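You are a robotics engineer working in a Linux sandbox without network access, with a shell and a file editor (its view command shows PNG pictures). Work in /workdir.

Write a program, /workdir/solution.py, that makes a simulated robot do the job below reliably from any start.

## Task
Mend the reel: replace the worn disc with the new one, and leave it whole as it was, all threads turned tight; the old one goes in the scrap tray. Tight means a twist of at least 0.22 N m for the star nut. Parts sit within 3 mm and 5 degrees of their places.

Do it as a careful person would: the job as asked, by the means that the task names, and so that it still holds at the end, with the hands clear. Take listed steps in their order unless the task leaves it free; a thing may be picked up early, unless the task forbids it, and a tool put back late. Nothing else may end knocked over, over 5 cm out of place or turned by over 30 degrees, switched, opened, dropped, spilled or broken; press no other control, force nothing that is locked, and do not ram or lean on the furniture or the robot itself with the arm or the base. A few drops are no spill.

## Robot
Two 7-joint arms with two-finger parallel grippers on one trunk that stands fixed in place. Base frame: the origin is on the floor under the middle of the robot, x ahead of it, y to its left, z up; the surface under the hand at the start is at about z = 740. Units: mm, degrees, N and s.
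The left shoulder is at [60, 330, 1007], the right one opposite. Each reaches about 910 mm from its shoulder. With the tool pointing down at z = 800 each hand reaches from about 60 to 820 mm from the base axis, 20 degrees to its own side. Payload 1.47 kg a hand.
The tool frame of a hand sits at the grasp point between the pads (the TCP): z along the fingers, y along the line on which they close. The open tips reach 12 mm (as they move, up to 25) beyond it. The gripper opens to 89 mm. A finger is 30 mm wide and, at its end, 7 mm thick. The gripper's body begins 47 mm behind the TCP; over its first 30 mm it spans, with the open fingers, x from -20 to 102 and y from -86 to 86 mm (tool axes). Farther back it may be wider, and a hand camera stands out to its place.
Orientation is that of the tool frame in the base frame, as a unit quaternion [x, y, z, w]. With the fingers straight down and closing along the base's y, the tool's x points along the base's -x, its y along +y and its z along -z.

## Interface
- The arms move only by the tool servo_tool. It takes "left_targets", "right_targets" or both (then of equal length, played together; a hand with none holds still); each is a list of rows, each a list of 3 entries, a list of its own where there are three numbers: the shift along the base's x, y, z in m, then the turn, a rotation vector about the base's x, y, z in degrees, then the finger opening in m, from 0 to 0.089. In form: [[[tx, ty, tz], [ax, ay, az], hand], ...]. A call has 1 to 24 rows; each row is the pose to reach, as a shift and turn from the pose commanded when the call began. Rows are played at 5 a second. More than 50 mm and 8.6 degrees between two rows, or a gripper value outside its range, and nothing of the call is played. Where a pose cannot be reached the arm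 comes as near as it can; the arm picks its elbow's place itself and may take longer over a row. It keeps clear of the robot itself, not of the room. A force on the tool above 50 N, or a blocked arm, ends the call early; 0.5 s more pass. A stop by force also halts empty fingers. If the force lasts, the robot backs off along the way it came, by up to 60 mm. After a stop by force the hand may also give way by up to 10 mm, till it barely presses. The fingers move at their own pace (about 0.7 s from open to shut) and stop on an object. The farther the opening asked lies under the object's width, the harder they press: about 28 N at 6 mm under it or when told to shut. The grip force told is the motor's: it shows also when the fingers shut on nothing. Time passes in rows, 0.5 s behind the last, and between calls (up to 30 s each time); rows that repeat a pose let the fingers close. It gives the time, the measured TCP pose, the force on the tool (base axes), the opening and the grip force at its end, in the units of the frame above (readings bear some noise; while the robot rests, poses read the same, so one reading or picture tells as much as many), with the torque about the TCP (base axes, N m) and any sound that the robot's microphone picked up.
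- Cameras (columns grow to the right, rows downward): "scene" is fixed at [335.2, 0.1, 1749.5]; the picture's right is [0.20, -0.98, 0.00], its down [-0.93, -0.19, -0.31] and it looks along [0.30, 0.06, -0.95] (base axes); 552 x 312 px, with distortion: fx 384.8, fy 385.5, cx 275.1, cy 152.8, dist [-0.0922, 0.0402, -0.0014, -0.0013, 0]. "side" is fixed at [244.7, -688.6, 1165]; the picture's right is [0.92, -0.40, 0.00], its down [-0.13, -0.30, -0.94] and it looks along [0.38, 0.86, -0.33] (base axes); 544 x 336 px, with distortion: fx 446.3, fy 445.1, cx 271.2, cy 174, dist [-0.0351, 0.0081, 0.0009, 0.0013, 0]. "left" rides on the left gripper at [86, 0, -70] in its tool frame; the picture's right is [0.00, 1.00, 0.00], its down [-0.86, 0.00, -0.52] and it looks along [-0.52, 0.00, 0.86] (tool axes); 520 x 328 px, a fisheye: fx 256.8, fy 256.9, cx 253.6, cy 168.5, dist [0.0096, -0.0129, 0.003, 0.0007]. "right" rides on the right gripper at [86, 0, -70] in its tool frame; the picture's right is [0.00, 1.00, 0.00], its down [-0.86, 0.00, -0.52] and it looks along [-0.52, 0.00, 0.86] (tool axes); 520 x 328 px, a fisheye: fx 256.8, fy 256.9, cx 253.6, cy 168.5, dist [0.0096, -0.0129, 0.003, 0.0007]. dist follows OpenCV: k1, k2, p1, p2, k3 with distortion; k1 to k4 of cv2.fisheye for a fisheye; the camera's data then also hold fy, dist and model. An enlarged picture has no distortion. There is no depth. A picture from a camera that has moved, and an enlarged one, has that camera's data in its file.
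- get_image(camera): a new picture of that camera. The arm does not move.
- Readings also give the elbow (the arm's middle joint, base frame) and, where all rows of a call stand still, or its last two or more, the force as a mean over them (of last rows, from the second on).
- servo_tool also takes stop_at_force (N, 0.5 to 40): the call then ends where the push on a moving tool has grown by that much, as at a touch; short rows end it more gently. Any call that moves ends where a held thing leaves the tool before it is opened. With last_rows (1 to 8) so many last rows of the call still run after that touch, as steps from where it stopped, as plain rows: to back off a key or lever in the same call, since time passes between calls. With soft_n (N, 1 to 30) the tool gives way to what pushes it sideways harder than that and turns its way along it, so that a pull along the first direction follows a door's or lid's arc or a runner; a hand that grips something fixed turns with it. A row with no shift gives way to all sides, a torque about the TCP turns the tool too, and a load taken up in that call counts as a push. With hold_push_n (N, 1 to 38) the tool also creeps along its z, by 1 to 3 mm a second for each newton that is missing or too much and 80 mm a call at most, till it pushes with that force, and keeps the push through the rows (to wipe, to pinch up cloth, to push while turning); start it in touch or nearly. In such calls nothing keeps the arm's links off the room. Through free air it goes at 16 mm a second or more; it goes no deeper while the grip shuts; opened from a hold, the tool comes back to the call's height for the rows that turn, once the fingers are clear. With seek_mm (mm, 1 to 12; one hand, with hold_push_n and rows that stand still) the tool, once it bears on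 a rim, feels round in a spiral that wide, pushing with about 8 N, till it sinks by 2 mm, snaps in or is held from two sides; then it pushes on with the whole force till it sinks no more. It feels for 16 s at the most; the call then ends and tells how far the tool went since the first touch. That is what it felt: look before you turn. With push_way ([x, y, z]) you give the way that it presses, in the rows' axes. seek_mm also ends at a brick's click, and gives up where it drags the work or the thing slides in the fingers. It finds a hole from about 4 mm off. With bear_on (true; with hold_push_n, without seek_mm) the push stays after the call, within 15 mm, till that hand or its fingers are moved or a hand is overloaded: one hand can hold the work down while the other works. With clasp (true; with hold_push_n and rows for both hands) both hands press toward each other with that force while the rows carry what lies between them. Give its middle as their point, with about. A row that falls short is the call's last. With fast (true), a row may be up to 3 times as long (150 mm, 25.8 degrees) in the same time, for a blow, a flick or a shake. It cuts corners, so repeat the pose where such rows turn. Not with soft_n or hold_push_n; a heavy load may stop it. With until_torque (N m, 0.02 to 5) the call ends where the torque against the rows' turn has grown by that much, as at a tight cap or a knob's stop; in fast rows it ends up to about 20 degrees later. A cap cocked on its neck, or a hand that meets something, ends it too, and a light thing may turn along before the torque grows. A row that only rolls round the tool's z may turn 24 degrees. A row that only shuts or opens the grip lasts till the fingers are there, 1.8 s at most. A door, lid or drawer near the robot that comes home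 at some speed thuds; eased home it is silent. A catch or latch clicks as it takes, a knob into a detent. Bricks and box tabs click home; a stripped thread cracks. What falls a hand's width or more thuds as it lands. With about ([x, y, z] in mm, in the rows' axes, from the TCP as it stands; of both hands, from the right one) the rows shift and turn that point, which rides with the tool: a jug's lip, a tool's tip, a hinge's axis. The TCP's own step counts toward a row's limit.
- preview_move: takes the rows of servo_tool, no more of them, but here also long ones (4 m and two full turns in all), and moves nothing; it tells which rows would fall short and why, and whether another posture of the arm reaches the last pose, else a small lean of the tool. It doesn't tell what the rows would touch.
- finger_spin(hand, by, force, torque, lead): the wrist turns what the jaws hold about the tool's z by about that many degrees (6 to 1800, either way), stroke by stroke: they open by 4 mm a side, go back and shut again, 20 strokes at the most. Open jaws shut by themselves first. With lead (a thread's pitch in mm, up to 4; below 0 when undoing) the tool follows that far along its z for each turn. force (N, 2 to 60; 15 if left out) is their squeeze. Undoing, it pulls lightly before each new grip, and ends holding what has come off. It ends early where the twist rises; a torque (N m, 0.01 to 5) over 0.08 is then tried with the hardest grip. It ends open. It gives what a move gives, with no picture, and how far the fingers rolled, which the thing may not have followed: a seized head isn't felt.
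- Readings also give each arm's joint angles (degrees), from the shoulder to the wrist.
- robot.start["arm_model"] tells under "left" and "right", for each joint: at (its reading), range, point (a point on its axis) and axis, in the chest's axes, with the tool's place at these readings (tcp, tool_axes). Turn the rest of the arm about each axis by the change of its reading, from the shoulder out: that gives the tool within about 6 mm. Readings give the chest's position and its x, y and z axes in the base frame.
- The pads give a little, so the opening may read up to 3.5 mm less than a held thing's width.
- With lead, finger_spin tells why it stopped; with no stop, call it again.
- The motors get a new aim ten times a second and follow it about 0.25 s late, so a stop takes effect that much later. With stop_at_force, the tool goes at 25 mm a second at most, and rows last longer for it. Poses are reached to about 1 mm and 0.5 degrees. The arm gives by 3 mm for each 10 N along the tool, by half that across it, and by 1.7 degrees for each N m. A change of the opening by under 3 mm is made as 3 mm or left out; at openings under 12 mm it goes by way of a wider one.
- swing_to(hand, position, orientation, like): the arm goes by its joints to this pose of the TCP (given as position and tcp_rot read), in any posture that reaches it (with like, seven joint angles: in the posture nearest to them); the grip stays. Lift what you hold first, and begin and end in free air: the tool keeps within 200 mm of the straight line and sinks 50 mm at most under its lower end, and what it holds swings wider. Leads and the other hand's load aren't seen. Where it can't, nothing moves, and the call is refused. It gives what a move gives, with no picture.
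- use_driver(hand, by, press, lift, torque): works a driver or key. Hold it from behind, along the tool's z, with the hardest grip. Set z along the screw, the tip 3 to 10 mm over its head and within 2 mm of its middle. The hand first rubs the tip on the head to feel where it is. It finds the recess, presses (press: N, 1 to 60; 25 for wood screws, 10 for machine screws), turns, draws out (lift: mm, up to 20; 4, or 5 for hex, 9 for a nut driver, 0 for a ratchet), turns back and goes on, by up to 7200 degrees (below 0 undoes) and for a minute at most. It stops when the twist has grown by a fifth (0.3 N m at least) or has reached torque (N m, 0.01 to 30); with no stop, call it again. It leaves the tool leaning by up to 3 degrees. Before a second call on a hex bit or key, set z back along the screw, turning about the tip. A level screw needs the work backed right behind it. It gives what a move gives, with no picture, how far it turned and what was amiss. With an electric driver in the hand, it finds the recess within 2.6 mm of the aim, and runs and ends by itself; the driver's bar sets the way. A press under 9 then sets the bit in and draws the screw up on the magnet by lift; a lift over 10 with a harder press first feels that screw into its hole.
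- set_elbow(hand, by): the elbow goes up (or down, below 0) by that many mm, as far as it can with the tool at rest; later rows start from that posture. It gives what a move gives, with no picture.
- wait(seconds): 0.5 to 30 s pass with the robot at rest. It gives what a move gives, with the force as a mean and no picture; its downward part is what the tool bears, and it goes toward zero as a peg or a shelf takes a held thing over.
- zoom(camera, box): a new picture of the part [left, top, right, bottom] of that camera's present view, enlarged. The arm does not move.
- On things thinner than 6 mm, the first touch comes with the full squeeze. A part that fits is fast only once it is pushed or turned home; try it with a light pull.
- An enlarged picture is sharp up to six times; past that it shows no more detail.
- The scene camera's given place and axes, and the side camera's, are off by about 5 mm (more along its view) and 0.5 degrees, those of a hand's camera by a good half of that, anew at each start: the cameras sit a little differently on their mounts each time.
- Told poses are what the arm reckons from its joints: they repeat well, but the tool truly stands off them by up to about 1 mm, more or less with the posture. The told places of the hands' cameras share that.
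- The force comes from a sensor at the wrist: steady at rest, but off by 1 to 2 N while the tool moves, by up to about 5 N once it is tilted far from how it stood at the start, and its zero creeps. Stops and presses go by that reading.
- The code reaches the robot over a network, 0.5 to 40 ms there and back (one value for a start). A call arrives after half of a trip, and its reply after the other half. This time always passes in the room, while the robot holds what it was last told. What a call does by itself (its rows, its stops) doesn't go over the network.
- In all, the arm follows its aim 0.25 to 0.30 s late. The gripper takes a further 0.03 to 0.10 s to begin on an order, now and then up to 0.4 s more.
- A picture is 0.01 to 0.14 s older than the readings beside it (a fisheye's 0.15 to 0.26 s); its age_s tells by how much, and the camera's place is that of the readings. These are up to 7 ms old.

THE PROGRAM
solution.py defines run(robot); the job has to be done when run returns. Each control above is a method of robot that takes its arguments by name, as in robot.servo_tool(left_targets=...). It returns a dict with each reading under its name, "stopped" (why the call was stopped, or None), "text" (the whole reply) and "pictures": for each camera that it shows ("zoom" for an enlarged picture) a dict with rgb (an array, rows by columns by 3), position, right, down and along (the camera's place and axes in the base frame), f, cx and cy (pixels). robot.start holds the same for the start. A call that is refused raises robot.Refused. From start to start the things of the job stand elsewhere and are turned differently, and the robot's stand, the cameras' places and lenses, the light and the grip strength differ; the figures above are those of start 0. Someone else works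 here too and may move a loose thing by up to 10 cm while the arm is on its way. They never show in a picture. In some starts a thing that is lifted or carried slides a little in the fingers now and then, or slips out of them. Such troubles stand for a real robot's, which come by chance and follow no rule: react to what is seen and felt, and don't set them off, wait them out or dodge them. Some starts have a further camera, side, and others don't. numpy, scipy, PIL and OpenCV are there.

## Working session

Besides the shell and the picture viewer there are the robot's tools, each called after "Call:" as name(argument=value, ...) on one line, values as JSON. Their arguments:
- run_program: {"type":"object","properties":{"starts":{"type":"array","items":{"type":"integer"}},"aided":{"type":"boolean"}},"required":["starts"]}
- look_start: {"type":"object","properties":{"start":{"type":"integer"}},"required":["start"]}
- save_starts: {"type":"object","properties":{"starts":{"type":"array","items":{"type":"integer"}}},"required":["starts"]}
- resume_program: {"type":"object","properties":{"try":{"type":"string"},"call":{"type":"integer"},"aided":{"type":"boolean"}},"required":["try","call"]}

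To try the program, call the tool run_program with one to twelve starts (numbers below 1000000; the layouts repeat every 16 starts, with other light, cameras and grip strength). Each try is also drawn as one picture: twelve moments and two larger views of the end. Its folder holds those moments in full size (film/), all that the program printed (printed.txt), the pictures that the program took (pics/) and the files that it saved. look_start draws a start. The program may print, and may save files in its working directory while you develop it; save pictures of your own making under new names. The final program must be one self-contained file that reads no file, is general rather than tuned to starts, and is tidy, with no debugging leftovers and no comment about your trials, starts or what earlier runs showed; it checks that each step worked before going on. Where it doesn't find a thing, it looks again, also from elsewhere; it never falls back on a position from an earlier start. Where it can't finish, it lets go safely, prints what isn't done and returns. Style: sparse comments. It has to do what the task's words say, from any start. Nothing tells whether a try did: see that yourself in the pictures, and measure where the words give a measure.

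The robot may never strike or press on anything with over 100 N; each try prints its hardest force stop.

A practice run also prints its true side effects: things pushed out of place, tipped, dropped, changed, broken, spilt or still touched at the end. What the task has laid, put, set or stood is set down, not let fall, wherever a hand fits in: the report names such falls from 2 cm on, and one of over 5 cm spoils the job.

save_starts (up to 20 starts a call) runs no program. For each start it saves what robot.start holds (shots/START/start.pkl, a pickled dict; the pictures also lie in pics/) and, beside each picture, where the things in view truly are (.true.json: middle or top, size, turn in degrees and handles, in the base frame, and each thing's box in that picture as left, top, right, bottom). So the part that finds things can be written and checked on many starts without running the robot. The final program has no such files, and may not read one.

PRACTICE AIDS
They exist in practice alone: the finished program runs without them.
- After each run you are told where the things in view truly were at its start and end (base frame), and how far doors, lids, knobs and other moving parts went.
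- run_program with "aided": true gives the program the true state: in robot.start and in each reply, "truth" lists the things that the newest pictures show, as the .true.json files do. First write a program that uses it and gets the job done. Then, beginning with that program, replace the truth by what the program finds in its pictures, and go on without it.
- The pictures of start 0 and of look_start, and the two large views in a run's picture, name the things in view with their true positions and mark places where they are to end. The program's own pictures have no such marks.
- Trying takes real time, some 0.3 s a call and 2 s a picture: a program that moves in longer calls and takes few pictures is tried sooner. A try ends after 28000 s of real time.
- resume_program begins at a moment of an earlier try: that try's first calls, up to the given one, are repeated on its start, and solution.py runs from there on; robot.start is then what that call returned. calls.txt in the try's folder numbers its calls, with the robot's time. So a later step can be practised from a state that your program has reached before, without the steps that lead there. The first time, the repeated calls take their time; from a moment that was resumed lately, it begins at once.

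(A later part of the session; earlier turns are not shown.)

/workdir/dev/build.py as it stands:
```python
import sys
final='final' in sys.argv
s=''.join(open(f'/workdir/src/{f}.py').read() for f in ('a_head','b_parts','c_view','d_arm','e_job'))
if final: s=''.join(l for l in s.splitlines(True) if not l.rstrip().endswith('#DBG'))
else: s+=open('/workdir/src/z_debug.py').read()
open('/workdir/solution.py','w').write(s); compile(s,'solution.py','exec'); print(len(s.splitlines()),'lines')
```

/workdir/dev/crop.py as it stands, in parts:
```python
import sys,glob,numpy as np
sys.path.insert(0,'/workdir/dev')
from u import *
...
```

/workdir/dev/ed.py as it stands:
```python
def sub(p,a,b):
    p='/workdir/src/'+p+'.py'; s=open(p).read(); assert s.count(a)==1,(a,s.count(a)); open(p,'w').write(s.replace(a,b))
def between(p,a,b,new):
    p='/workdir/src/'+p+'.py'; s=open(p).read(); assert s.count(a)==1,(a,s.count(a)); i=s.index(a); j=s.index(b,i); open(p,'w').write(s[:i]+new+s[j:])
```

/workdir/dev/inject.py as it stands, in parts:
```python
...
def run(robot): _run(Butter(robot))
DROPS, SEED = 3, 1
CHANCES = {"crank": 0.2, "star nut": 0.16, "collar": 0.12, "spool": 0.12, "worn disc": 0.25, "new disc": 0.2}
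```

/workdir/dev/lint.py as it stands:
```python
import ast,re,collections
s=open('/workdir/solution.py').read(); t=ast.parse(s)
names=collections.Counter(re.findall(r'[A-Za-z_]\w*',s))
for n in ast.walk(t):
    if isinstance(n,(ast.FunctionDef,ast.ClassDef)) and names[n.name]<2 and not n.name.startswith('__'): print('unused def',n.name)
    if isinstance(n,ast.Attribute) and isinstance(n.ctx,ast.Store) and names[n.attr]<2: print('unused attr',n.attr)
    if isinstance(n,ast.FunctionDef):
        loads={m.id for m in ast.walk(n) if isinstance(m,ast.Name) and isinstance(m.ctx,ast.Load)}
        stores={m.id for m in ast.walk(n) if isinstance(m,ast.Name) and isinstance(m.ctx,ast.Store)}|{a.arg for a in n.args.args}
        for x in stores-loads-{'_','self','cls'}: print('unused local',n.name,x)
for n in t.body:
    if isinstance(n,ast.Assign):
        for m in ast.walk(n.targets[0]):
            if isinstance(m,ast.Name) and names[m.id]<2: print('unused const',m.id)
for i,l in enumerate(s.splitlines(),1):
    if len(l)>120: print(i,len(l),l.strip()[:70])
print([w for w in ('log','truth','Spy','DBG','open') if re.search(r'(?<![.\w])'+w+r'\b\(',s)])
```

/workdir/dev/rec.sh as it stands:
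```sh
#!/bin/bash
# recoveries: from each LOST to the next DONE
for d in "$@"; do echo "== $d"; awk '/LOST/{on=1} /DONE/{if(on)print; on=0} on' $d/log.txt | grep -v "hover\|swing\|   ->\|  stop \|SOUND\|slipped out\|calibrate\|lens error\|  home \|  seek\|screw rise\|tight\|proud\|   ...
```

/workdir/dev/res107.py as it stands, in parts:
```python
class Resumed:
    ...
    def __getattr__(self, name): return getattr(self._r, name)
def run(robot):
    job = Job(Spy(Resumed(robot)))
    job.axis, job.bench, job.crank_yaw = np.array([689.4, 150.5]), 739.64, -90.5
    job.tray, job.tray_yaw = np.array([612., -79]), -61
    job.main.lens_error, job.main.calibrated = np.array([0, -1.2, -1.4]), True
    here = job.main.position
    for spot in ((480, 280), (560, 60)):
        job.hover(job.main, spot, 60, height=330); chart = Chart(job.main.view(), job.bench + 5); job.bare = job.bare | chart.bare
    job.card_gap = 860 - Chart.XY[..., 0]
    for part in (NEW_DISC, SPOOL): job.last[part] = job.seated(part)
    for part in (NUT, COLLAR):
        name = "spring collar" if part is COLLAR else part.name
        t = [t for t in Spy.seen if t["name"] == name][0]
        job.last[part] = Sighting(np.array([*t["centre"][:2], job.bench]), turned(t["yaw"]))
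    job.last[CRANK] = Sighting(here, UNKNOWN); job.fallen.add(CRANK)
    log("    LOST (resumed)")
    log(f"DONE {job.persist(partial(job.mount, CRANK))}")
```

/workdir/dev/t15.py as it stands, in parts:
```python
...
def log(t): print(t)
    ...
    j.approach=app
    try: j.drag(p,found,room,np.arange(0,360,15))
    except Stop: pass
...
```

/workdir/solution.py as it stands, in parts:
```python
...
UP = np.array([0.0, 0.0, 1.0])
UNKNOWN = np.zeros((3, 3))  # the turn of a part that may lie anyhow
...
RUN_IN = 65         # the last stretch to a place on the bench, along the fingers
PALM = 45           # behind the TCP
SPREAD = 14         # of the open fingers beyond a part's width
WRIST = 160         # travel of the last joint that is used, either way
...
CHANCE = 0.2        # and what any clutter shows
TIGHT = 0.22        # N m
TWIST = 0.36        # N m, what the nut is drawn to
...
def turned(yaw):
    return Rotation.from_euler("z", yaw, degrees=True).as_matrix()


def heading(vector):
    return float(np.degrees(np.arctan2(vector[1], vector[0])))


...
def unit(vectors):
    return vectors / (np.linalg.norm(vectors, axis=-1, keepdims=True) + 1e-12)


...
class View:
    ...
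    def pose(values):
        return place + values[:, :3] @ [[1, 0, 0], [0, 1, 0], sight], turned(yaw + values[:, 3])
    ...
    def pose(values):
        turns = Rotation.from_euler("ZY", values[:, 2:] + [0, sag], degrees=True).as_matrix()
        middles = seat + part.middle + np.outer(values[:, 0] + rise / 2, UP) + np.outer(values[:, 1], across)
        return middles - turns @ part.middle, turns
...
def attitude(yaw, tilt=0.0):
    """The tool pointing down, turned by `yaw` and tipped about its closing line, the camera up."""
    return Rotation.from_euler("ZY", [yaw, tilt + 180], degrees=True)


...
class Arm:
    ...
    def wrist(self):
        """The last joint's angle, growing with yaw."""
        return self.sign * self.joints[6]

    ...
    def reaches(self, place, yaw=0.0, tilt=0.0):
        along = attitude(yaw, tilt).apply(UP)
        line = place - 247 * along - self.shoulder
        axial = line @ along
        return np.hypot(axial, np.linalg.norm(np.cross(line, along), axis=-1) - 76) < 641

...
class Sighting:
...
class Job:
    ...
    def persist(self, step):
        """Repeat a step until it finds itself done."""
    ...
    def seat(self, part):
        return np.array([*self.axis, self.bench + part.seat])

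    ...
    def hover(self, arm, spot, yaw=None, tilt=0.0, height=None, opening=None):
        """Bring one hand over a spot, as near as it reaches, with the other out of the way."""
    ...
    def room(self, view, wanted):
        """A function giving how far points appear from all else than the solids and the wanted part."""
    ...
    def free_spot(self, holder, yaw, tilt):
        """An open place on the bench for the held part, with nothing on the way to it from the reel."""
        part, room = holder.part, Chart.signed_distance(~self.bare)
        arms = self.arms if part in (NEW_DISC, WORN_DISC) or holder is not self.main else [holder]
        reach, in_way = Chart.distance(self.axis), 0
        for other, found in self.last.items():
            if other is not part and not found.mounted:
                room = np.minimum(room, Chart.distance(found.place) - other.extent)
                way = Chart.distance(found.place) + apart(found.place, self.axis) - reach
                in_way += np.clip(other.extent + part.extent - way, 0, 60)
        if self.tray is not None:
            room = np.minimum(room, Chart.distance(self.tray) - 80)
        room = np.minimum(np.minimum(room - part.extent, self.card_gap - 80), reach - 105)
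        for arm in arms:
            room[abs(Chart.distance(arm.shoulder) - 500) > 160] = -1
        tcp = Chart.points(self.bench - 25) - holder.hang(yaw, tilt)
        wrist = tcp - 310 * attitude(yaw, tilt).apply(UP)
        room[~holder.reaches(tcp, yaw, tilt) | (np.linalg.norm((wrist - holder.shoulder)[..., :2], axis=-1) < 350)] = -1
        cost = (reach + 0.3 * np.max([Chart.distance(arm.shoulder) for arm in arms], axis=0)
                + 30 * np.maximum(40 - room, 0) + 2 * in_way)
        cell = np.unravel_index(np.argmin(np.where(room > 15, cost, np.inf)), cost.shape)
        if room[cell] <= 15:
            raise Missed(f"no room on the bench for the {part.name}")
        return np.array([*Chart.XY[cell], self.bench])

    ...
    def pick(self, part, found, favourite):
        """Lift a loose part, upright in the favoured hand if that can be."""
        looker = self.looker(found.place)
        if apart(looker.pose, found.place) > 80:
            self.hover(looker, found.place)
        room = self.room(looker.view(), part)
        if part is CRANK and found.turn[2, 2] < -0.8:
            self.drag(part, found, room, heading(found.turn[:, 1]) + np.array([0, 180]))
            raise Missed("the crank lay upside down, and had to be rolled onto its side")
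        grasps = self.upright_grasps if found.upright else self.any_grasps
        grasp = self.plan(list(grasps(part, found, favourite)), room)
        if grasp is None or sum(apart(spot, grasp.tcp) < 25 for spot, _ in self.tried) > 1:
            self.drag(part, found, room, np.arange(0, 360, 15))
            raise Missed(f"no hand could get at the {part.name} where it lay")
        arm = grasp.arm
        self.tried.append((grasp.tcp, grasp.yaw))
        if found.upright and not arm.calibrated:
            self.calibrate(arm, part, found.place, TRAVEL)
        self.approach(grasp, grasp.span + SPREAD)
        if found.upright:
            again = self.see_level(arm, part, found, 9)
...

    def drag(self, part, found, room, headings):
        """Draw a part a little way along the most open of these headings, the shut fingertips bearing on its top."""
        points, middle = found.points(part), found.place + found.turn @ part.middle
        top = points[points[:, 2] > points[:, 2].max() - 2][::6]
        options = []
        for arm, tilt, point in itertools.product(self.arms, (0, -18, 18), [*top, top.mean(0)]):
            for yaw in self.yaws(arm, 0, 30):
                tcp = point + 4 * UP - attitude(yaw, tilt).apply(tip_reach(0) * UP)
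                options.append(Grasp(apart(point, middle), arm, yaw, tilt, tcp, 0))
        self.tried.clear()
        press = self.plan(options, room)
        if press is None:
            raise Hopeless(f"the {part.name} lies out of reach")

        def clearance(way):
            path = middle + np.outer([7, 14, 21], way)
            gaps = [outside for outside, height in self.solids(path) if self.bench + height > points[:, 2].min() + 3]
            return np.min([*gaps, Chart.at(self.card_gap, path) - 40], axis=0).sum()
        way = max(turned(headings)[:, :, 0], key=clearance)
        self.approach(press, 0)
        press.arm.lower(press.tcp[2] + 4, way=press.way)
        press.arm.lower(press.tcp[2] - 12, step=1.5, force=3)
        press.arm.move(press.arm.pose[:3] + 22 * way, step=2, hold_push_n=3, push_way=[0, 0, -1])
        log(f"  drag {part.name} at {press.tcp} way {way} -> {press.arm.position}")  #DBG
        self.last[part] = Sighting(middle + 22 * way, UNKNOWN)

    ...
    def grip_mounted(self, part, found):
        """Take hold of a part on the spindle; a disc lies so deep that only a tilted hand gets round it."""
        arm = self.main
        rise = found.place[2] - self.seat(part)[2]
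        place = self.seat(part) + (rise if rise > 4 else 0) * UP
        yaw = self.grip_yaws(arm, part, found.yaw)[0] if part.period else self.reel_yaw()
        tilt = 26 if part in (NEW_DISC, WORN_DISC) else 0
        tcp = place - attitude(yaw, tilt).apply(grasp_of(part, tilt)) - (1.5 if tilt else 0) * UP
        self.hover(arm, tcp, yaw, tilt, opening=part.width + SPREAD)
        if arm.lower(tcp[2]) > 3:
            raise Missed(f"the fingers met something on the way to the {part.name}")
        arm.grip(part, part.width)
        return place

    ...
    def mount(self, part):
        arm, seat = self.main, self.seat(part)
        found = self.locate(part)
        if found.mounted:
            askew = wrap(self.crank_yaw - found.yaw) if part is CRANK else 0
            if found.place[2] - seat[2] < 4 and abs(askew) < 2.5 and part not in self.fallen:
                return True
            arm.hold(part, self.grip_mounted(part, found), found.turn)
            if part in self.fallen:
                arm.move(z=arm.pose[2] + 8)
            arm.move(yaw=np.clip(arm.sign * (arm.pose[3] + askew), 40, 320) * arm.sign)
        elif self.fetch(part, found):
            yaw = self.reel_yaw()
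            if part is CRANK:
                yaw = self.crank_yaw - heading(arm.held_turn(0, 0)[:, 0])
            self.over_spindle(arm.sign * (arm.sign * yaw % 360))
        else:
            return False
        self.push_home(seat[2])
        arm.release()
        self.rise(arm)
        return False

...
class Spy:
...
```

```bash
cd /workdir; for d in runs/021_start* runs/020_start*; do echo -n "$(grep -B1 'DONE put on the crank' $d/log.txt | head -1 | sed -E 's/.*yaw (-?[0-9.]+) .* y(-?[0-9]+) .*/\1(\2)/') "; done; echo; echo "final: -91 -91 -91 -90 -91 -91 -91 -92 -91 -92 -92 -91 -90 -91"
```

```text
-90.9(-91) -90.5(-91) -90.2(-91) -89.8(-90) -90.5(-91) -89.1(-90) -90.4(-90) -91.4(-92) -90.1(-91) -91.1(-91) -90.5(-91) -91.4(-91) -89.1(-90) -90.5(-91) 
final: -91 -91 -91 -90 -91 -91 -91 -92 -91 -92 -92 -91 -90 -91
```

```bash
cd /workdir; cat > /tmp/e.py <<'EOF'
import sys; sys.path.insert(0,'/workdir/dev')
from ed import *
sub('e_job','''heading(found.turn[:, 1]) + np.array([0, 180]))''','''np.outer([-34, 34], unit(found.turn[:, 1] * [1, 1, 0])))''')
sub('e_job','''self.drag(part, found, room, np.arange(0, 360, 15))''','''self.drag(part, found, room, 22 * turned(np.arange(0, 360, 15))[:, :, 0])''')
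sub('e_job','''    def drag(self, part, found, room, headings):
        """Draw a part a little way along the most open of these headings, the shut fingertips bearing on its top."""''','''    def drag(self, part, found, room, shifts):
        """Draw a part along by whichever of these shifts has most room, the shut fingertips bearing on its top."""''')
sub('e_job','''        def clearance(way):
            path = middle + np.outer([7, 14, 21], way)''','''        def clearance(shift):
            path = np.linspace(middle, middle + shift, 4)[1:]''')
sub('e_job','''way = max(turned(headings)[:, :, 0], key=clearance)''','''shift = max(shifts, key=clearance)''')
sub('e_job','''press.arm.pose[:3] + 22 * way,''','''press.arm.pose[:3] + shift,''')
sub('e_job','''way {way} ->''','''by {shift} ->''')
sub('e_job','''Sighting(middle + 22 * way, UNKNOWN)''','''Sighting(middle + shift, UNKNOWN)''')
sub('e_job','''(rise if rise > 4 else 0)''','''(rise if rise > SEATED else 0)''')
sub('e_job','''found.place[2] - seat[2] < 4 and abs(askew) < 2.5''','''found.place[2] - seat[2] < SEATED and abs(askew) < 2''')
sub('a_head','''TIGHT = 0.22 ''','''SEATED = 5.5        # how high a part that is home may appear; the nut's height by touch has the last word
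TIGHT = 0.22 ''')
sub('e_job','''        wrist = tcp - 310 * attitude(yaw, tilt).apply(UP)
        room[~holder.reaches(tcp, yaw, tilt) | (np.linalg.norm((wrist - holder.shoulder)[..., :2], axis=-1) < 350)] = -1
''','''        wrist = tcp - (FOREARM + RUN_IN) * attitude(yaw, tilt).apply(UP) - holder.shoulder
        room[~holder.reaches(tcp, yaw, tilt) | (np.hypot(wrist[..., 0], wrist[..., 1]) < 350)] = -1
'''.replace('FOREARM','HAND'))
sub('d_arm','''place - 247 * along''','''place - HAND * along''')
sub('a_head','''SPREAD = 14 ''','''HAND = 247          # from the wrist to the TCP
SPREAD = 14 ''')
EOF
python3 /tmp/e.py; sed -i 's/j.drag(p,found,room,np.arange(0,360,15))/j.drag(p,found,room,22*turned(np.arange(0,360,15))[:,:,0])/' dev/t15.py; python3 dev/build.py && cat dev/res107.py >> solution.py
python3 - <<'EOF'
s=open('/workdir/dev/res107.py').read()
open('/workdir/dev/res60.py','w').write(s[:s.index('def run(')]+'''def run(robot):
    job = Job(Spy(Resumed(robot)))
    job.axis, job.bench, job.crank_yaw = np.array([590., 50]), 739.0, -90
    arm = job.main; log(f"pose {arm.pose} joints {arm.joints}")
    def step():
        job.hover(arm, (370, 16)); job.hover(arm, job.axis, 270); job.hover(arm, job.axis, 60); return True
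    log(f"DONE {job.persist(step)}")
''')
EOF
```

```text
1567 lines
```

Call:
resume_program(try="022_start107", call=296, aided=true)

```text
start 107: the program ran to its end; ended at 697 s after 77 calls; force stops 0; side effects: none; picture: runs/026_start107/film.png
truly, at the start (base frame, mm): new disc middle [770.0, -57.0, 744.0], turned -179.0 degrees; reel spool middle [690.0, 150.0, 802.0], turned -90.0 degrees; reel crank middle [690.0, 136.0, 835.0], turned -90.0 degrees; spring collar middle [690.0, 150.0, 836.0], turned -90.0 degrees; star nut middle [690.0, 150.0, 847.0], turned -90.0 degrees; worn disc middle [690.0, 150.0, 780.0], turned -90.0 degrees; scrap tray top [612.0, -79.0, 744.0], turned -61.0 degrees; scrap tray middle [612.0, -79.0, 752.0], turned -61.0 degrees
truly, at the end (base frame, mm): new disc middle [690.0, 150.0, 780.0], turned -176.0 degrees; reel spool middle [690.0, 150.0, 802.0], turned -95.0 degrees; reel crank middle [690.0, 136.0, 835.0], turned -89.0 degrees; spring collar middle [583.0, 248.0, 745.0], turned -90.0 degrees; star nut middle [549.0, 184.0, 746.0], turned -30.0 degrees; worn disc middle [609.0, -82.0, 748.0], turned -89.0 degrees; scrap tray top [612.0, -79.0, 744.0], turned -61.0 degrees; scrap tray middle [612.0, -79.0, 752.0], turned -61.0 degrees; leaflet middle [987.0, 25.0, 873.0], turned -80.0 degrees
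Trying again: the crank lay upside down, and had to be rolled onto its side
```

```bash
cd /workdir; dev/rec.sh runs/026_start107 | cut -c1-120; python3 dev/build.py && cat dev/res60.py >> solution.py
```

```text
== runs/026_start107
 526.8 LOST (resumed)
 529.4 anyhow? crank [616. 382. 751.6] -> [588.7 418.6 764. ] bore [20.6 -12.7 -97. ] score 0.52 T[597, 406] z720 y-62 t
 542.7 all round crank [588.2 420.6 761.2] bore [17.5 -14. -97.5] yaw -63 score 0.67 T[597, 406] z720 y-62 t168
 542.7 plan cost 55.1 (55.1) left yaw 90 tilt 0 span 0 tcp [619. 373.4 801.1]
 573.5 drag crank at [619. 373.4 801.1] by [-29.9 -16.2 -0. ] -> [589.5 356.5 790.7]
 573.5 Trying again: the crank lay upside down, and had to be rolled onto its side
 576.2 anyhow? crank [600. 354. 751.6] -> [563.7 406.6 750.7] bore [94. 32.7 9.4] score 0.56 T[583, 398] z738 y-70 t90
 589.7 all round crank [563.6 406.5 751.8] bore [94.1 32.7 9.1] yaw -71 score 0.56 T[583, 398] z738 y-70 t90
 589.7 plan cost 13.8 (13.8) left yaw 199 tilt 0 span 18 tcp [607.4 357.2 771.3]
 613.3 grip crank [607.5 357.1 771.2] w 17.9 f 28.6 F [-0.1 -0.5 0.4]
 627.2 set down crank at [496. 70. 739.6] yaw 90 tilt 56 level 85 gap 2.0
 635.4 anyhow? crank [432. 84. 751.6] -> [494.7 78.8 738.7] bore [-0.3 0.7 100. ] score 0.62 T[481, 77] z739 y178 t1
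 648.7 all round crank [494.6 76.9 740.9] bore [-1.9 1.1 100. ] yaw 177 score 0.70 T[481, 77] z739 y178 t1
 648.7 plan cost 2.9 (2.9) left yaw 177 tilt 0 span 22 tcp [494.5 77. 766.6]
 669.1 level? crank [494.5 77. 739.6] -> [493.5 77.2 739.6] yaw 177.4 score 0.58 T[481, 77] z739 y178 t1
 674.8 grip crank [493.6 77.1 767.2] w 22.1 f 28.1 F [-0.3 0.1 0.4]
 674.8 held crank [493.6 77. 740.2] x 3.6 z -3.9 tilt 2.0 yaw 0.5 score 0.56 T[481, 77] z739 y178 t1
 680.6 held crank [689.1 150.6 858. ] x 2.4 z -2.8 tilt 2.0 yaw 0.2 score 0.54 T[690, 138] z857 y-89 t1
 697.0 mounted? crank +3.8 yaw -88.9 score 0.49 T[690, 136] z815 y-89 t4
 697.0 DONE True
1567 lines
```

Call:
resume_program(try="024_start60", call=325, aided=true)

```text
start 60: the program ran to its end; ended at 793 s after 15 calls; force stops 0; side effects: none; picture: runs/027_start60/film.png
truly, at the start (base frame, mm): new disc middle [499.0, 50.0, 744.0], turned 4.0 degrees; reel spool middle [590.0, 50.0, 802.0], turned -90.0 degrees; reel crank middle [590.0, 36.0, 835.0], turned -90.0 degrees; spring collar middle [590.0, 50.0, 836.0], turned -90.0 degrees; star nut middle [590.0, 50.0, 847.0], turned -90.0 degrees; worn disc middle [590.0, 50.0, 780.0], turned -90.0 degrees; scrap tray top [589.0, -188.0, 744.0], turned 143.0 degrees; scrap tray middle [589.0, -188.0, 752.0], turned 143.0 degrees
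truly, at the end (base frame, mm): new disc middle [499.0, 50.0, 744.0], turned 4.0 degrees; reel spool middle [590.0, 50.0, 802.0], turned -90.0 degrees; reel crank middle [359.0, 10.0, 751.0], turned -167.0 degrees; spring collar middle [535.0, 184.0, 745.0], turned -91.0 degrees; star nut middle [477.0, 142.0, 746.0], turned 90.0 degrees; worn disc middle [590.0, 50.0, 780.0], turned -90.0 degrees; scrap tray top [589.0, -188.0, 744.0], turned 143.0 degrees; leaflet middle [847.0, 24.0, 873.0], turned -89.0 degrees; scrap tray middle [589.0, -188.0, 752.0], turned 143.0 degrees
Trying again: the left arm does not reach
```

```bash
cd /workdir; sed -E 's/ +/ /g; s/\[ /[/g' runs/027_start60/log.txt | cut -c1-170
```

```text
 763.0 c0 p0 pose [350.1 42.7 899.2 449.9 18.3] joints [173.6 -15.8 -133.1 114.3 -175.9 -43.2 125.5]
 764.1 c1 p0 short [-7.9 9.9 0.4 119.9 6.4] [173.4 -18. -132.8 112.5 -176.5 -45.6 118.2] ['w 2 (row 2: joint 1, 5 at its end (1 is at the shoulder); short by 3.0 mm and 8
 764.1 c1 p0 elbow [188. 305.9 1275. ] [173.4 -18. -132.8 112.5 -176.5 -45.6 118.2] [349.2 43.1 899.5]
 764.9 c2 p0 -> [188. 305.9 1275. ] [173.4 -18. -132.8 112.5 -176.5 -45.5 118.3] [349.1 43.2 899.5]
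 765.7 c3 p0 short [-11. 14.6 0.8 175.8 9.4] [173.8 -19. -133.3 111.5 -176.5 -47. 113.9] ['w 1 (row 1: joint 1, 5 at its end (1 is at the shoulder); short by 2.0 mm and 3
 765.7 c3 p0 elbow [193.1 306. 1272. ] [173.8 -19. -133.3 111.5 -176.5 -47. 113.9] [348.8 43.9 900. ]
 766.5 c4 p0 -> [193.1 306. 1272. ] [173.8 -19. -133.3 111.5 -176.5 -46.9 113.9] [348.9 43.9 900. ]
 766.5 c4 p0 Trying again: the left arm does not reach
 768.1 c5 p0 swing left [171. -14.2 -130.3 104.9 -173.6 -57.3 114.1] [348.6 43.8 969.8]
 775.3 c6 p0 -> [-19.6 -12.9 -1.7 125.3 -0.5 67.6 -110.9] [439.9 479.7 998.8]
 779.0 c7 p0 hover left [370. 16. 899. 90. 0.] j [3.4 -0.8 41.7 129.5 0.8 51. -45.6]
 780.8 c8 p0 swing left [3.7 -7. 40.1 122.5 5.3 62.9 -49. ] [370.2 15.6 969.3]
 784.9 c9 p0 -> [17.6 26. 13.2 82.6 -5.9 72.1 121.4] [589.9 50.3 968.7]
 786.2 c10 p0 hover left [590. 50. 899. 270. 0.] j [16.4 29.1 14.5 89.9 -8.1 62.1 122.8]
 792.9 c12 p0 hover left [590. 50. 899. 60. 0.] j [-9.8 39. 50.6 88.3 -31.6 67.9 -73.3]
 792.9 c12 p0 DONE True
```

```bash
cd /workdir; sed -i 's/DROPS, SEED = 3, 1/DROPS, SEED = 3, 2/; s/"worn disc": 0.25/"worn disc": 0.1/; s/"star nut": 0.16/"star nut": 0.2/; s/"collar": 0.12/"collar": 0.2/; s/"spool": 0.12/"spool": 0.2/' dev/inject.py; python3 dev/build.py && cat dev/inject.py >> solution.py
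```

```text
1567 lines
```

Call:
run_program(starts=[64,65,66,67,68,69,70,71,72,73,74,75], aided=true)

```text
start 64: the program ran to its end; ended at 560 s after 324 calls; force stops 0; side effects: none; picture: runs/028_start64/film.png
truly, at the start (base frame, mm): new disc middle [604.0, -8.0, 744.0], turned 118.0 degrees; reel spool middle [590.0, 150.0, 802.0], turned -90.0 degrees; reel crank middle [590.0, 136.0, 835.0], turned -90.0 degrees; spring collar middle [590.0, 150.0, 836.0], turned -90.0 degrees; star nut middle [590.0, 150.0, 847.0], turned -90.0 degrees; scrap tray top [658.0, -153.0, 744.0], turned -81.0 degrees
truly, at the end (base frame, mm): new disc middle [590.0, 150.0, 780.0], turned 146.0 degrees; reel spool middle [590.0, 150.0, 802.0], turned -92.0 degrees; reel crank middle [590.0, 137.0, 835.0], turned -91.0 degrees; spring collar middle [590.0, 150.0, 836.0], turned -92.0 degrees; star nut middle [590.0, 150.0, 847.0], turned 51.0 degrees; worn disc middle [653.0, -155.0, 748.0], turned -90.0 degrees; scrap tray top [658.0, -153.0, 744.0], turned -81.0 degrees
Trying again: the star nut slipped out of the fingers
Trying again: the star nut slipped out of the fingers
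Trying again: the star nut slipped out of the fingers
The reel is mended.

start 65: the program ran to its end; ended at 577 s after 368 calls; force stops 0; side effects: none; picture: runs/028_start65/film.png
truly, at the start (base frame, mm): new disc middle [509.0, -244.0, 744.0], turned 130.0 degrees; reel spool middle [590.0, 50.0, 802.0], turned -90.0 degrees; reel crank middle [590.0, 36.0, 835.0], turned -90.0 degrees; spring collar middle [590.0, 50.0, 836.0], turned -90.0 degrees; star nut middle [590.0, 50.0, 847.0], turned -90.0 degrees; worn disc middle [590.0, 50.0, 780.0], turned -90.0 degrees; scrap tray top [696.0, -198.0, 744.0], turned -88.0 degrees
truly, at the end (base frame, mm): new disc middle [590.0, 50.0, 780.0], turned 105.0 degrees; reel spool middle [590.0, 50.0, 802.0], turned -93.0 degrees; reel crank middle [590.0, 37.0, 835.0], turned -92.0 degrees; spring collar middle [590.0, 50.0, 836.0], turned 158.0 degrees; star nut middle [590.0, 50.0, 847.0], turned 56.0 degrees; worn disc middle [689.0, -202.0, 748.0], turned -40.0 degrees; scrap tray top [696.0, -198.0, 744.0], turned -88.0 degrees
Trying again: the star nut slipped out of the fingers
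Trying again: the spool slipped out of the fingers
Trying again: the new disc slipped out of the fingers
Trying again: the fingers did not close on the new disc
Trying again: the collar slipped out of the fingers
Trying again: the collar slipped out of the fingers
The reel is mended.

start 66: the program ran to its end; ended at 623 s after 351 calls; force stops 0; side effects: none; picture: runs/028_start66/film.png
truly, at the start (base frame, mm): new disc middle [646.0, 45.0, 744.0], turned 178.0 degrees; reel spool middle [640.0, 200.0, 802.0], turned -90.0 degrees; reel crank middle [640.0, 186.0, 835.0], turned -90.0 degrees; spring collar middle [640.0, 200.0, 836.0], turned -90.0 degrees; star nut middle [640.0, 200.0, 847.0], turned -90.0 degrees; worn disc middle [640.0, 200.0, 780.0], turned -90.0 degrees; scrap tray top [653.0, -77.0, 744.0], turned 180.0 degrees; scrap tray middle [653.0, -77.0, 752.0], turned 180.0 degrees
truly, at the end (base frame, mm): new disc middle [640.0, 200.0, 780.0], turned 177.0 degrees; reel spool middle [640.0, 200.0, 802.0], turned -91.0 degrees; reel crank middle [640.0, 187.0, 835.0], turned -92.0 degrees; spring collar middle [640.0, 201.0, 836.0], turned -89.0 degrees; star nut middle [640.0, 200.0, 847.0], turned 179.0 degrees; worn disc middle [658.0, -75.0, 748.0], turned -90.0 degrees; scrap tray top [653.0, -77.0, 744.0], turned 180.0 degrees
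Trying again: the spool slipped out of the fingers
Trying again: the crank slipped out of the fingers
Trying again: the star nut slipped out of the fingers
The reel is mended.

start 67: the program ran to its end; ended at 500 s after 314 calls; force stops 0; side effects: none; picture: runs/028_start67/film.png
truly, at the start (base frame, mm): new disc middle [545.0, -9.0, 744.0], turned 163.0 degrees; reel spool middle [640.0, 100.0, 802.0], turned -90.0 degrees; reel crank middle [640.0, 86.0, 835.0], turned -90.0 degrees; spring collar middle [640.0, 100.0, 836.0], turned -90.0 degrees; star nut middle [640.0, 100.0, 847.0], turned -90.0 degrees; worn disc middle [640.0, 100.0, 780.0], turned -90.0 degrees; scrap tray top [664.0, -145.0, 744.0], turned 105.0 degrees
truly, at the end (base frame, mm): new disc middle [640.0, 100.0, 780.0], turned 166.0 degrees; reel spool middle [640.0, 100.0, 802.0], turned 144.0 degrees; reel crank middle [640.0, 87.0, 835.0], turned -91.0 degrees; spring collar middle [640.0, 100.0, 836.0], turned -94.0 degrees; star nut middle [640.0, 100.0, 847.0], turned 108.0 degrees; worn disc middle [654.0, -146.0, 748.0], turned -90.0 degrees; scrap tray top [662.0, -145.0, 744.0], turned 105.0 degrees
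Trying again: the star nut slipped out of the fingers
Trying again: the spool slipped out of the fingers
Trying again: the spool slipped out of the fingers
Trying again: the fingers did not close on the spool
The reel is mended.

start 68: the program ran to its end; ended at 482 s after 314 calls; force stops 0; side effects: none; picture: runs/028_start68/film.png
truly, at the start (base frame, mm): new disc middle [476.0, 60.0, 744.0], turned -57.0 degrees; reel spool middle [640.0, 150.0, 802.0], turned -90.0 degrees; reel crank middle [640.0, 136.0, 835.0], turned -90.0 degrees; spring collar middle [640.0, 150.0, 836.0], turned -90.0 degrees; star nut middle [640.0, 150.0, 847.0], turned -90.0 degrees; worn disc middle [640.0, 150.0, 780.0], turned -90.0 degrees; scrap tray top [516.0, -119.0, 744.0], turned -63.0 degrees; scrap tray middle [516.0, -119.0, 752.0], turned -63.0 degrees
truly, at the end (base frame, mm): new disc middle [640.0, 150.0, 780.0], turned -52.0 degrees; reel spool middle [640.0, 150.0, 802.0], turned -90.0 degrees; reel crank middle [640.0, 137.0, 835.0], turned -90.0 degrees; spring collar middle [640.0, 151.0, 836.0], turned -91.0 degrees; star nut middle [640.0, 150.0, 847.0], turned 168.0 degrees; worn disc middle [522.0, -116.0, 748.0], turned -90.0 degrees; scrap tray top [516.0, -119.0, 744.0], turned -63.0 degrees; scrap tray middle [516.0, -119.0, 752.0], turned -63.0 degrees
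Trying again: the star nut slipped out of the fingers
Trying again: the spool slipped out of the fingers
Trying again: the new disc slipped out of the fingers
The reel is mended.

start 69: the program ran to its end; ended at 524 s after 338 calls; force stops 0; side effects: none; picture: runs/028_start69/film.png
truly, at the start (base frame, mm): new disc middle [601.0, -11.0, 744.0], turned -84.0 degrees; reel spool middle [590.0, 100.0, 802.0], turned -90.0 degrees; reel crank middle [590.0, 86.0, 835.0], turned -90.0 degrees; spring collar middle [590.0, 100.0, 836.0], turned -90.0 degrees; star nut middle [590.0, 100.0, 847.0], turned -90.0 degrees; worn disc middle [590.0, 100.0, 780.0], turned -90.0 degrees; scrap tray top [467.0, -69.0, 744.0], turned -105.0 degrees; scrap tray middle [467.0, -69.0, 752.0], turned -105.0 degrees
truly, at the end (base frame, mm): new disc middle [590.0, 100.0, 780.0], turned 14.0 degrees; reel spool middle [590.0, 100.0, 802.0], turned -76.0 degrees; reel crank middle [590.0, 87.0, 835.0], turned -90.0 degrees; spring collar middle [590.0, 101.0, 836.0], turned -91.0 degrees; star nut middle [590.0, 100.0, 847.0], turned 165.0 degrees; worn disc middle [467.0, -68.0, 748.0], turned -91.0 degrees; scrap tray top [467.0, -69.0, 744.0], turned -105.0 degrees
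Trying again: the new disc slipped out of the fingers
Trying again: the new disc slipped out of the fingers
Trying again: the new disc slipped out of the fingers
The reel is mended.

start 70: the program ran to its end; ended at 756 s after 415 calls; force stops 0; side effects: none; picture: runs/028_start70/film.png
truly, at the start (base frame, mm): new disc middle [512.0, -64.0, 744.0], turned -20.0 degrees; reel spool middle [640.0, 100.0, 802.0], turned -90.0 degrees; reel crank middle [640.0, 86.0, 835.0], turned -90.0 degrees; spring collar middle [640.0, 100.0, 836.0], turned -90.0 degrees; star nut middle [640.0, 100.0, 847.0], turned -90.0 degrees; worn disc middle [640.0, 100.0, 780.0], turned -90.0 degrees; scrap tray top [657.0, -142.0, 744.0], turned -68.0 degrees
truly, at the end (base frame, mm): new disc middle [640.0, 100.0, 780.0], turned -7.0 degrees; reel spool middle [640.0, 100.0, 802.0], turned -89.0 degrees; reel crank middle [640.0, 87.0, 835.0], turned -88.0 degrees; spring collar middle [640.0, 100.0, 836.0], turned -89.0 degrees; star nut middle [640.0, 100.0, 847.0], turned 113.0 degrees; worn disc middle [657.0, -146.0, 748.0], turned -104.0 degrees; scrap tray top [657.0, -142.0, 744.0], turned -68.0 degrees
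Trying again: the star nut slipped out of the fingers
Trying again: the star nut slipped out of the fingers
Trying again: the crank slipped out of the fingers
Trying again: the fingers did not close on the new disc
Trying again: the new disc slipped out of the fingers
The reel is mended.

start 71: the program ran to its end; ended at 641 s after 372 calls; force stops 0; side effects: none; picture: runs/028_start71/film.png
truly, at the start (base frame, mm): new disc middle [673.0, -109.0, 744.0], turned 85.0 degrees; reel spool middle [640.0, 100.0, 802.0], turned -90.0 degrees; reel crank middle [640.0, 86.0, 835.0], turned -90.0 degrees; spring collar middle [640.0, 100.0, 836.0], turned -90.0 degrees; star nut middle [640.0, 100.0, 847.0], turned -90.0 degrees; scrap tray top [559.0, -123.0, 744.0], turned 178.0 degrees; scrap tray middle [559.0, -123.0, 752.0], turned 178.0 degrees
truly, at the end (base frame, mm): new disc middle [640.0, 100.0, 780.0], turned 84.0 degrees; reel spool middle [640.0, 100.0, 802.0], turned -91.0 degrees; reel crank middle [640.0, 87.0, 835.0], turned -90.0 degrees; spring collar middle [640.0, 101.0, 836.0], turned -91.0 degrees; star nut middle [640.0, 100.0, 847.0], turned -70.0 degrees; worn disc middle [558.0, -118.0, 748.0], turned -90.0 degrees; scrap tray top [559.0, -123.0, 744.0], turned 178.0 degrees
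Trying again: the crank slipped out of the fingers
Trying again: the crank slipped out of the fingers
Trying again: the crank slipped out of the fingers
Trying again: the worn disc slipped out of the fingers
The reel is mended.

start 72: the program ran to its end; ended at 516 s after 321 calls; force stops 0; side effects: none; picture: runs/028_start72/film.png
truly, at the start (base frame, mm): new disc middle [408.0, 42.0, 744.0], turned 70.0 degrees; reel spool middle [590.0, 50.0, 802.0], turned -90.0 degrees; reel crank middle [590.0, 36.0, 835.0], turned -90.0 degrees; spring collar middle [590.0, 50.0, 836.0], turned -90.0 degrees; star nut middle [590.0, 50.0, 847.0], turned -90.0 degrees; worn disc middle [590.0, 50.0, 780.0], turned -90.0 degrees; scrap tray top [634.0, -238.0, 744.0], turned -121.0 degrees; scrap tray middle [634.0, -238.0, 752.0], turned -121.0 degrees
truly, at the end (base frame, mm): new disc middle [590.0, 50.0, 780.0], turned 74.0 degrees; reel spool middle [590.0, 50.0, 802.0], turned -160.0 degrees; reel crank middle [590.0, 37.0, 835.0], turned -91.0 degrees; spring collar middle [590.0, 51.0, 836.0], turned -92.0 degrees; star nut middle [590.0, 50.0, 847.0], turned 47.0 degrees; worn disc middle [635.0, -236.0, 748.0], turned -63.0 degrees; scrap tray top [634.0, -238.0, 744.0], turned -121.0 degrees; scrap tray middle [634.0, -238.0, 752.0], turned -121.0 degrees
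Trying again: the star nut slipped out of the fingers
Trying again: the spool slipped out of the fingers
Trying again: the worn disc slipped out of the fingers
Trying again: the worn disc slipped out of the fingers
The reel is mended.

start 73: the program ran to its end; ended at 559 s after 332 calls; force stops 0; side effects: none; picture: runs/028_start73/film.png
truly, at the start (base frame, mm): new disc middle [477.0, -2.0, 744.0], turned 33.0 degrees; reel spool middle [590.0, 50.0, 802.0], turned -90.0 degrees; reel crank middle [590.0, 36.0, 835.0], turned -90.0 degrees; spring collar middle [590.0, 50.0, 836.0], turned -90.0 degrees; star nut middle [590.0, 50.0, 847.0], turned -90.0 degrees; worn disc middle [590.0, 50.0, 780.0], turned -90.0 degrees; scrap tray top [574.0, -191.0, 744.0], turned 66.0 degrees; scrap tray middle [574.0, -191.0, 752.0], turned 66.0 degrees
truly, at the end (base frame, mm): new disc middle [590.0, 50.0, 780.0], turned -28.0 degrees; reel spool middle [590.0, 50.0, 802.0], turned -127.0 degrees; reel crank middle [590.0, 37.0, 835.0], turned -92.0 degrees; spring collar middle [590.0, 51.0, 836.0], turned -67.0 degrees; star nut middle [590.0, 50.0, 847.0], turned -11.0 degrees; worn disc middle [573.0, -190.0, 748.0], turned -89.0 degrees; scrap tray top [574.0, -191.0, 744.0], turned 66.0 degrees; scrap tray middle [574.0, -191.0, 752.0], turned 66.0 degrees
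Trying again: the crank slipped out of the fingers
Trying again: the spool slipped out of the fingers
Trying again: the spool slipped out of the fingers
Trying again: the fingers met something beside the spool
The reel is mended.

start 74: the program ran to its end; ended at 466 s after 288 calls; force stops 0; side effects: none; picture: runs/028_start74/film.png
truly, at the start (base frame, mm): new disc middle [501.0, -183.0, 744.0], turned -138.0 degrees; reel spool middle [590.0, 100.0, 802.0], turned -90.0 degrees; reel crank middle [590.0, 86.0, 835.0], turned -90.0 degrees; spring collar middle [590.0, 100.0, 836.0], turned -90.0 degrees; star nut middle [590.0, 100.0, 847.0], turned -90.0 degrees; scrap tray top [691.0, -177.0, 744.0], turned -56.0 degrees
truly, at the end (base frame, mm): new disc middle [590.0, 100.0, 780.0], turned -134.0 degrees; reel spool middle [590.0, 100.0, 802.0], turned -90.0 degrees; reel crank middle [590.0, 87.0, 835.0], turned -90.0 degrees; spring collar middle [590.0, 100.0, 836.0], turned -90.0 degrees; star nut middle [590.0, 100.0, 847.0], turned 174.0 degrees; worn disc middle [687.0, -176.0, 748.0], turned -61.0 degrees; scrap tray top [691.0, -177.0, 744.0], turned -56.0 degrees
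Trying again: the collar slipped out of the fingers
Trying again: the spool slipped out of the fingers
The reel is mended.

start 75: the program ran to its end; ended at 628 s after 365 calls; force stops 0; side effects: none; picture: runs/028_start75/film.png
truly, at the start (base frame, mm): new disc middle [770.0, -57.0, 744.0], turned -179.0 degrees; reel spool middle [690.0, 150.0, 802.0], turned -90.0 degrees; reel crank middle [690.0, 136.0, 835.0], turned -90.0 degrees; spring collar middle [690.0, 150.0, 836.0], turned -90.0 degrees; star nut middle [690.0, 150.0, 847.0], turned -90.0 degrees; scrap tray top [612.0, -79.0, 744.0], turned -61.0 degrees; scrap tray middle [612.0, -79.0, 752.0], turned -61.0 degrees
truly, at the end (base frame, mm): new disc middle [690.0, 150.0, 780.0], turned 154.0 degrees; reel spool middle [690.0, 150.0, 802.0], turned -90.0 degrees; reel crank middle [690.0, 137.0, 835.0], turned -89.0 degrees; spring collar middle [690.0, 151.0, 836.0], turned -91.0 degrees; star nut middle [690.0, 150.0, 847.0], turned -70.0 degrees; worn disc middle [605.0, -81.0, 748.0], turned -74.0 degrees; scrap tray top [612.0, -79.0, 744.0], turned -61.0 degrees
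Trying again: the crank slipped out of the fingers
Trying again: the spool slipped out of the fingers
Trying again: the spool slipped out of the fingers
The reel is mended.
```

```bash
cd /workdir && python3 dev/build.py final && python3 dev/lint.py; wc -l solution.py; grep -n "DBG\|inject\|truth\|open(" solution.py | head
```

```text
1508 lines
unused def run
[]
1508 solution.py
```

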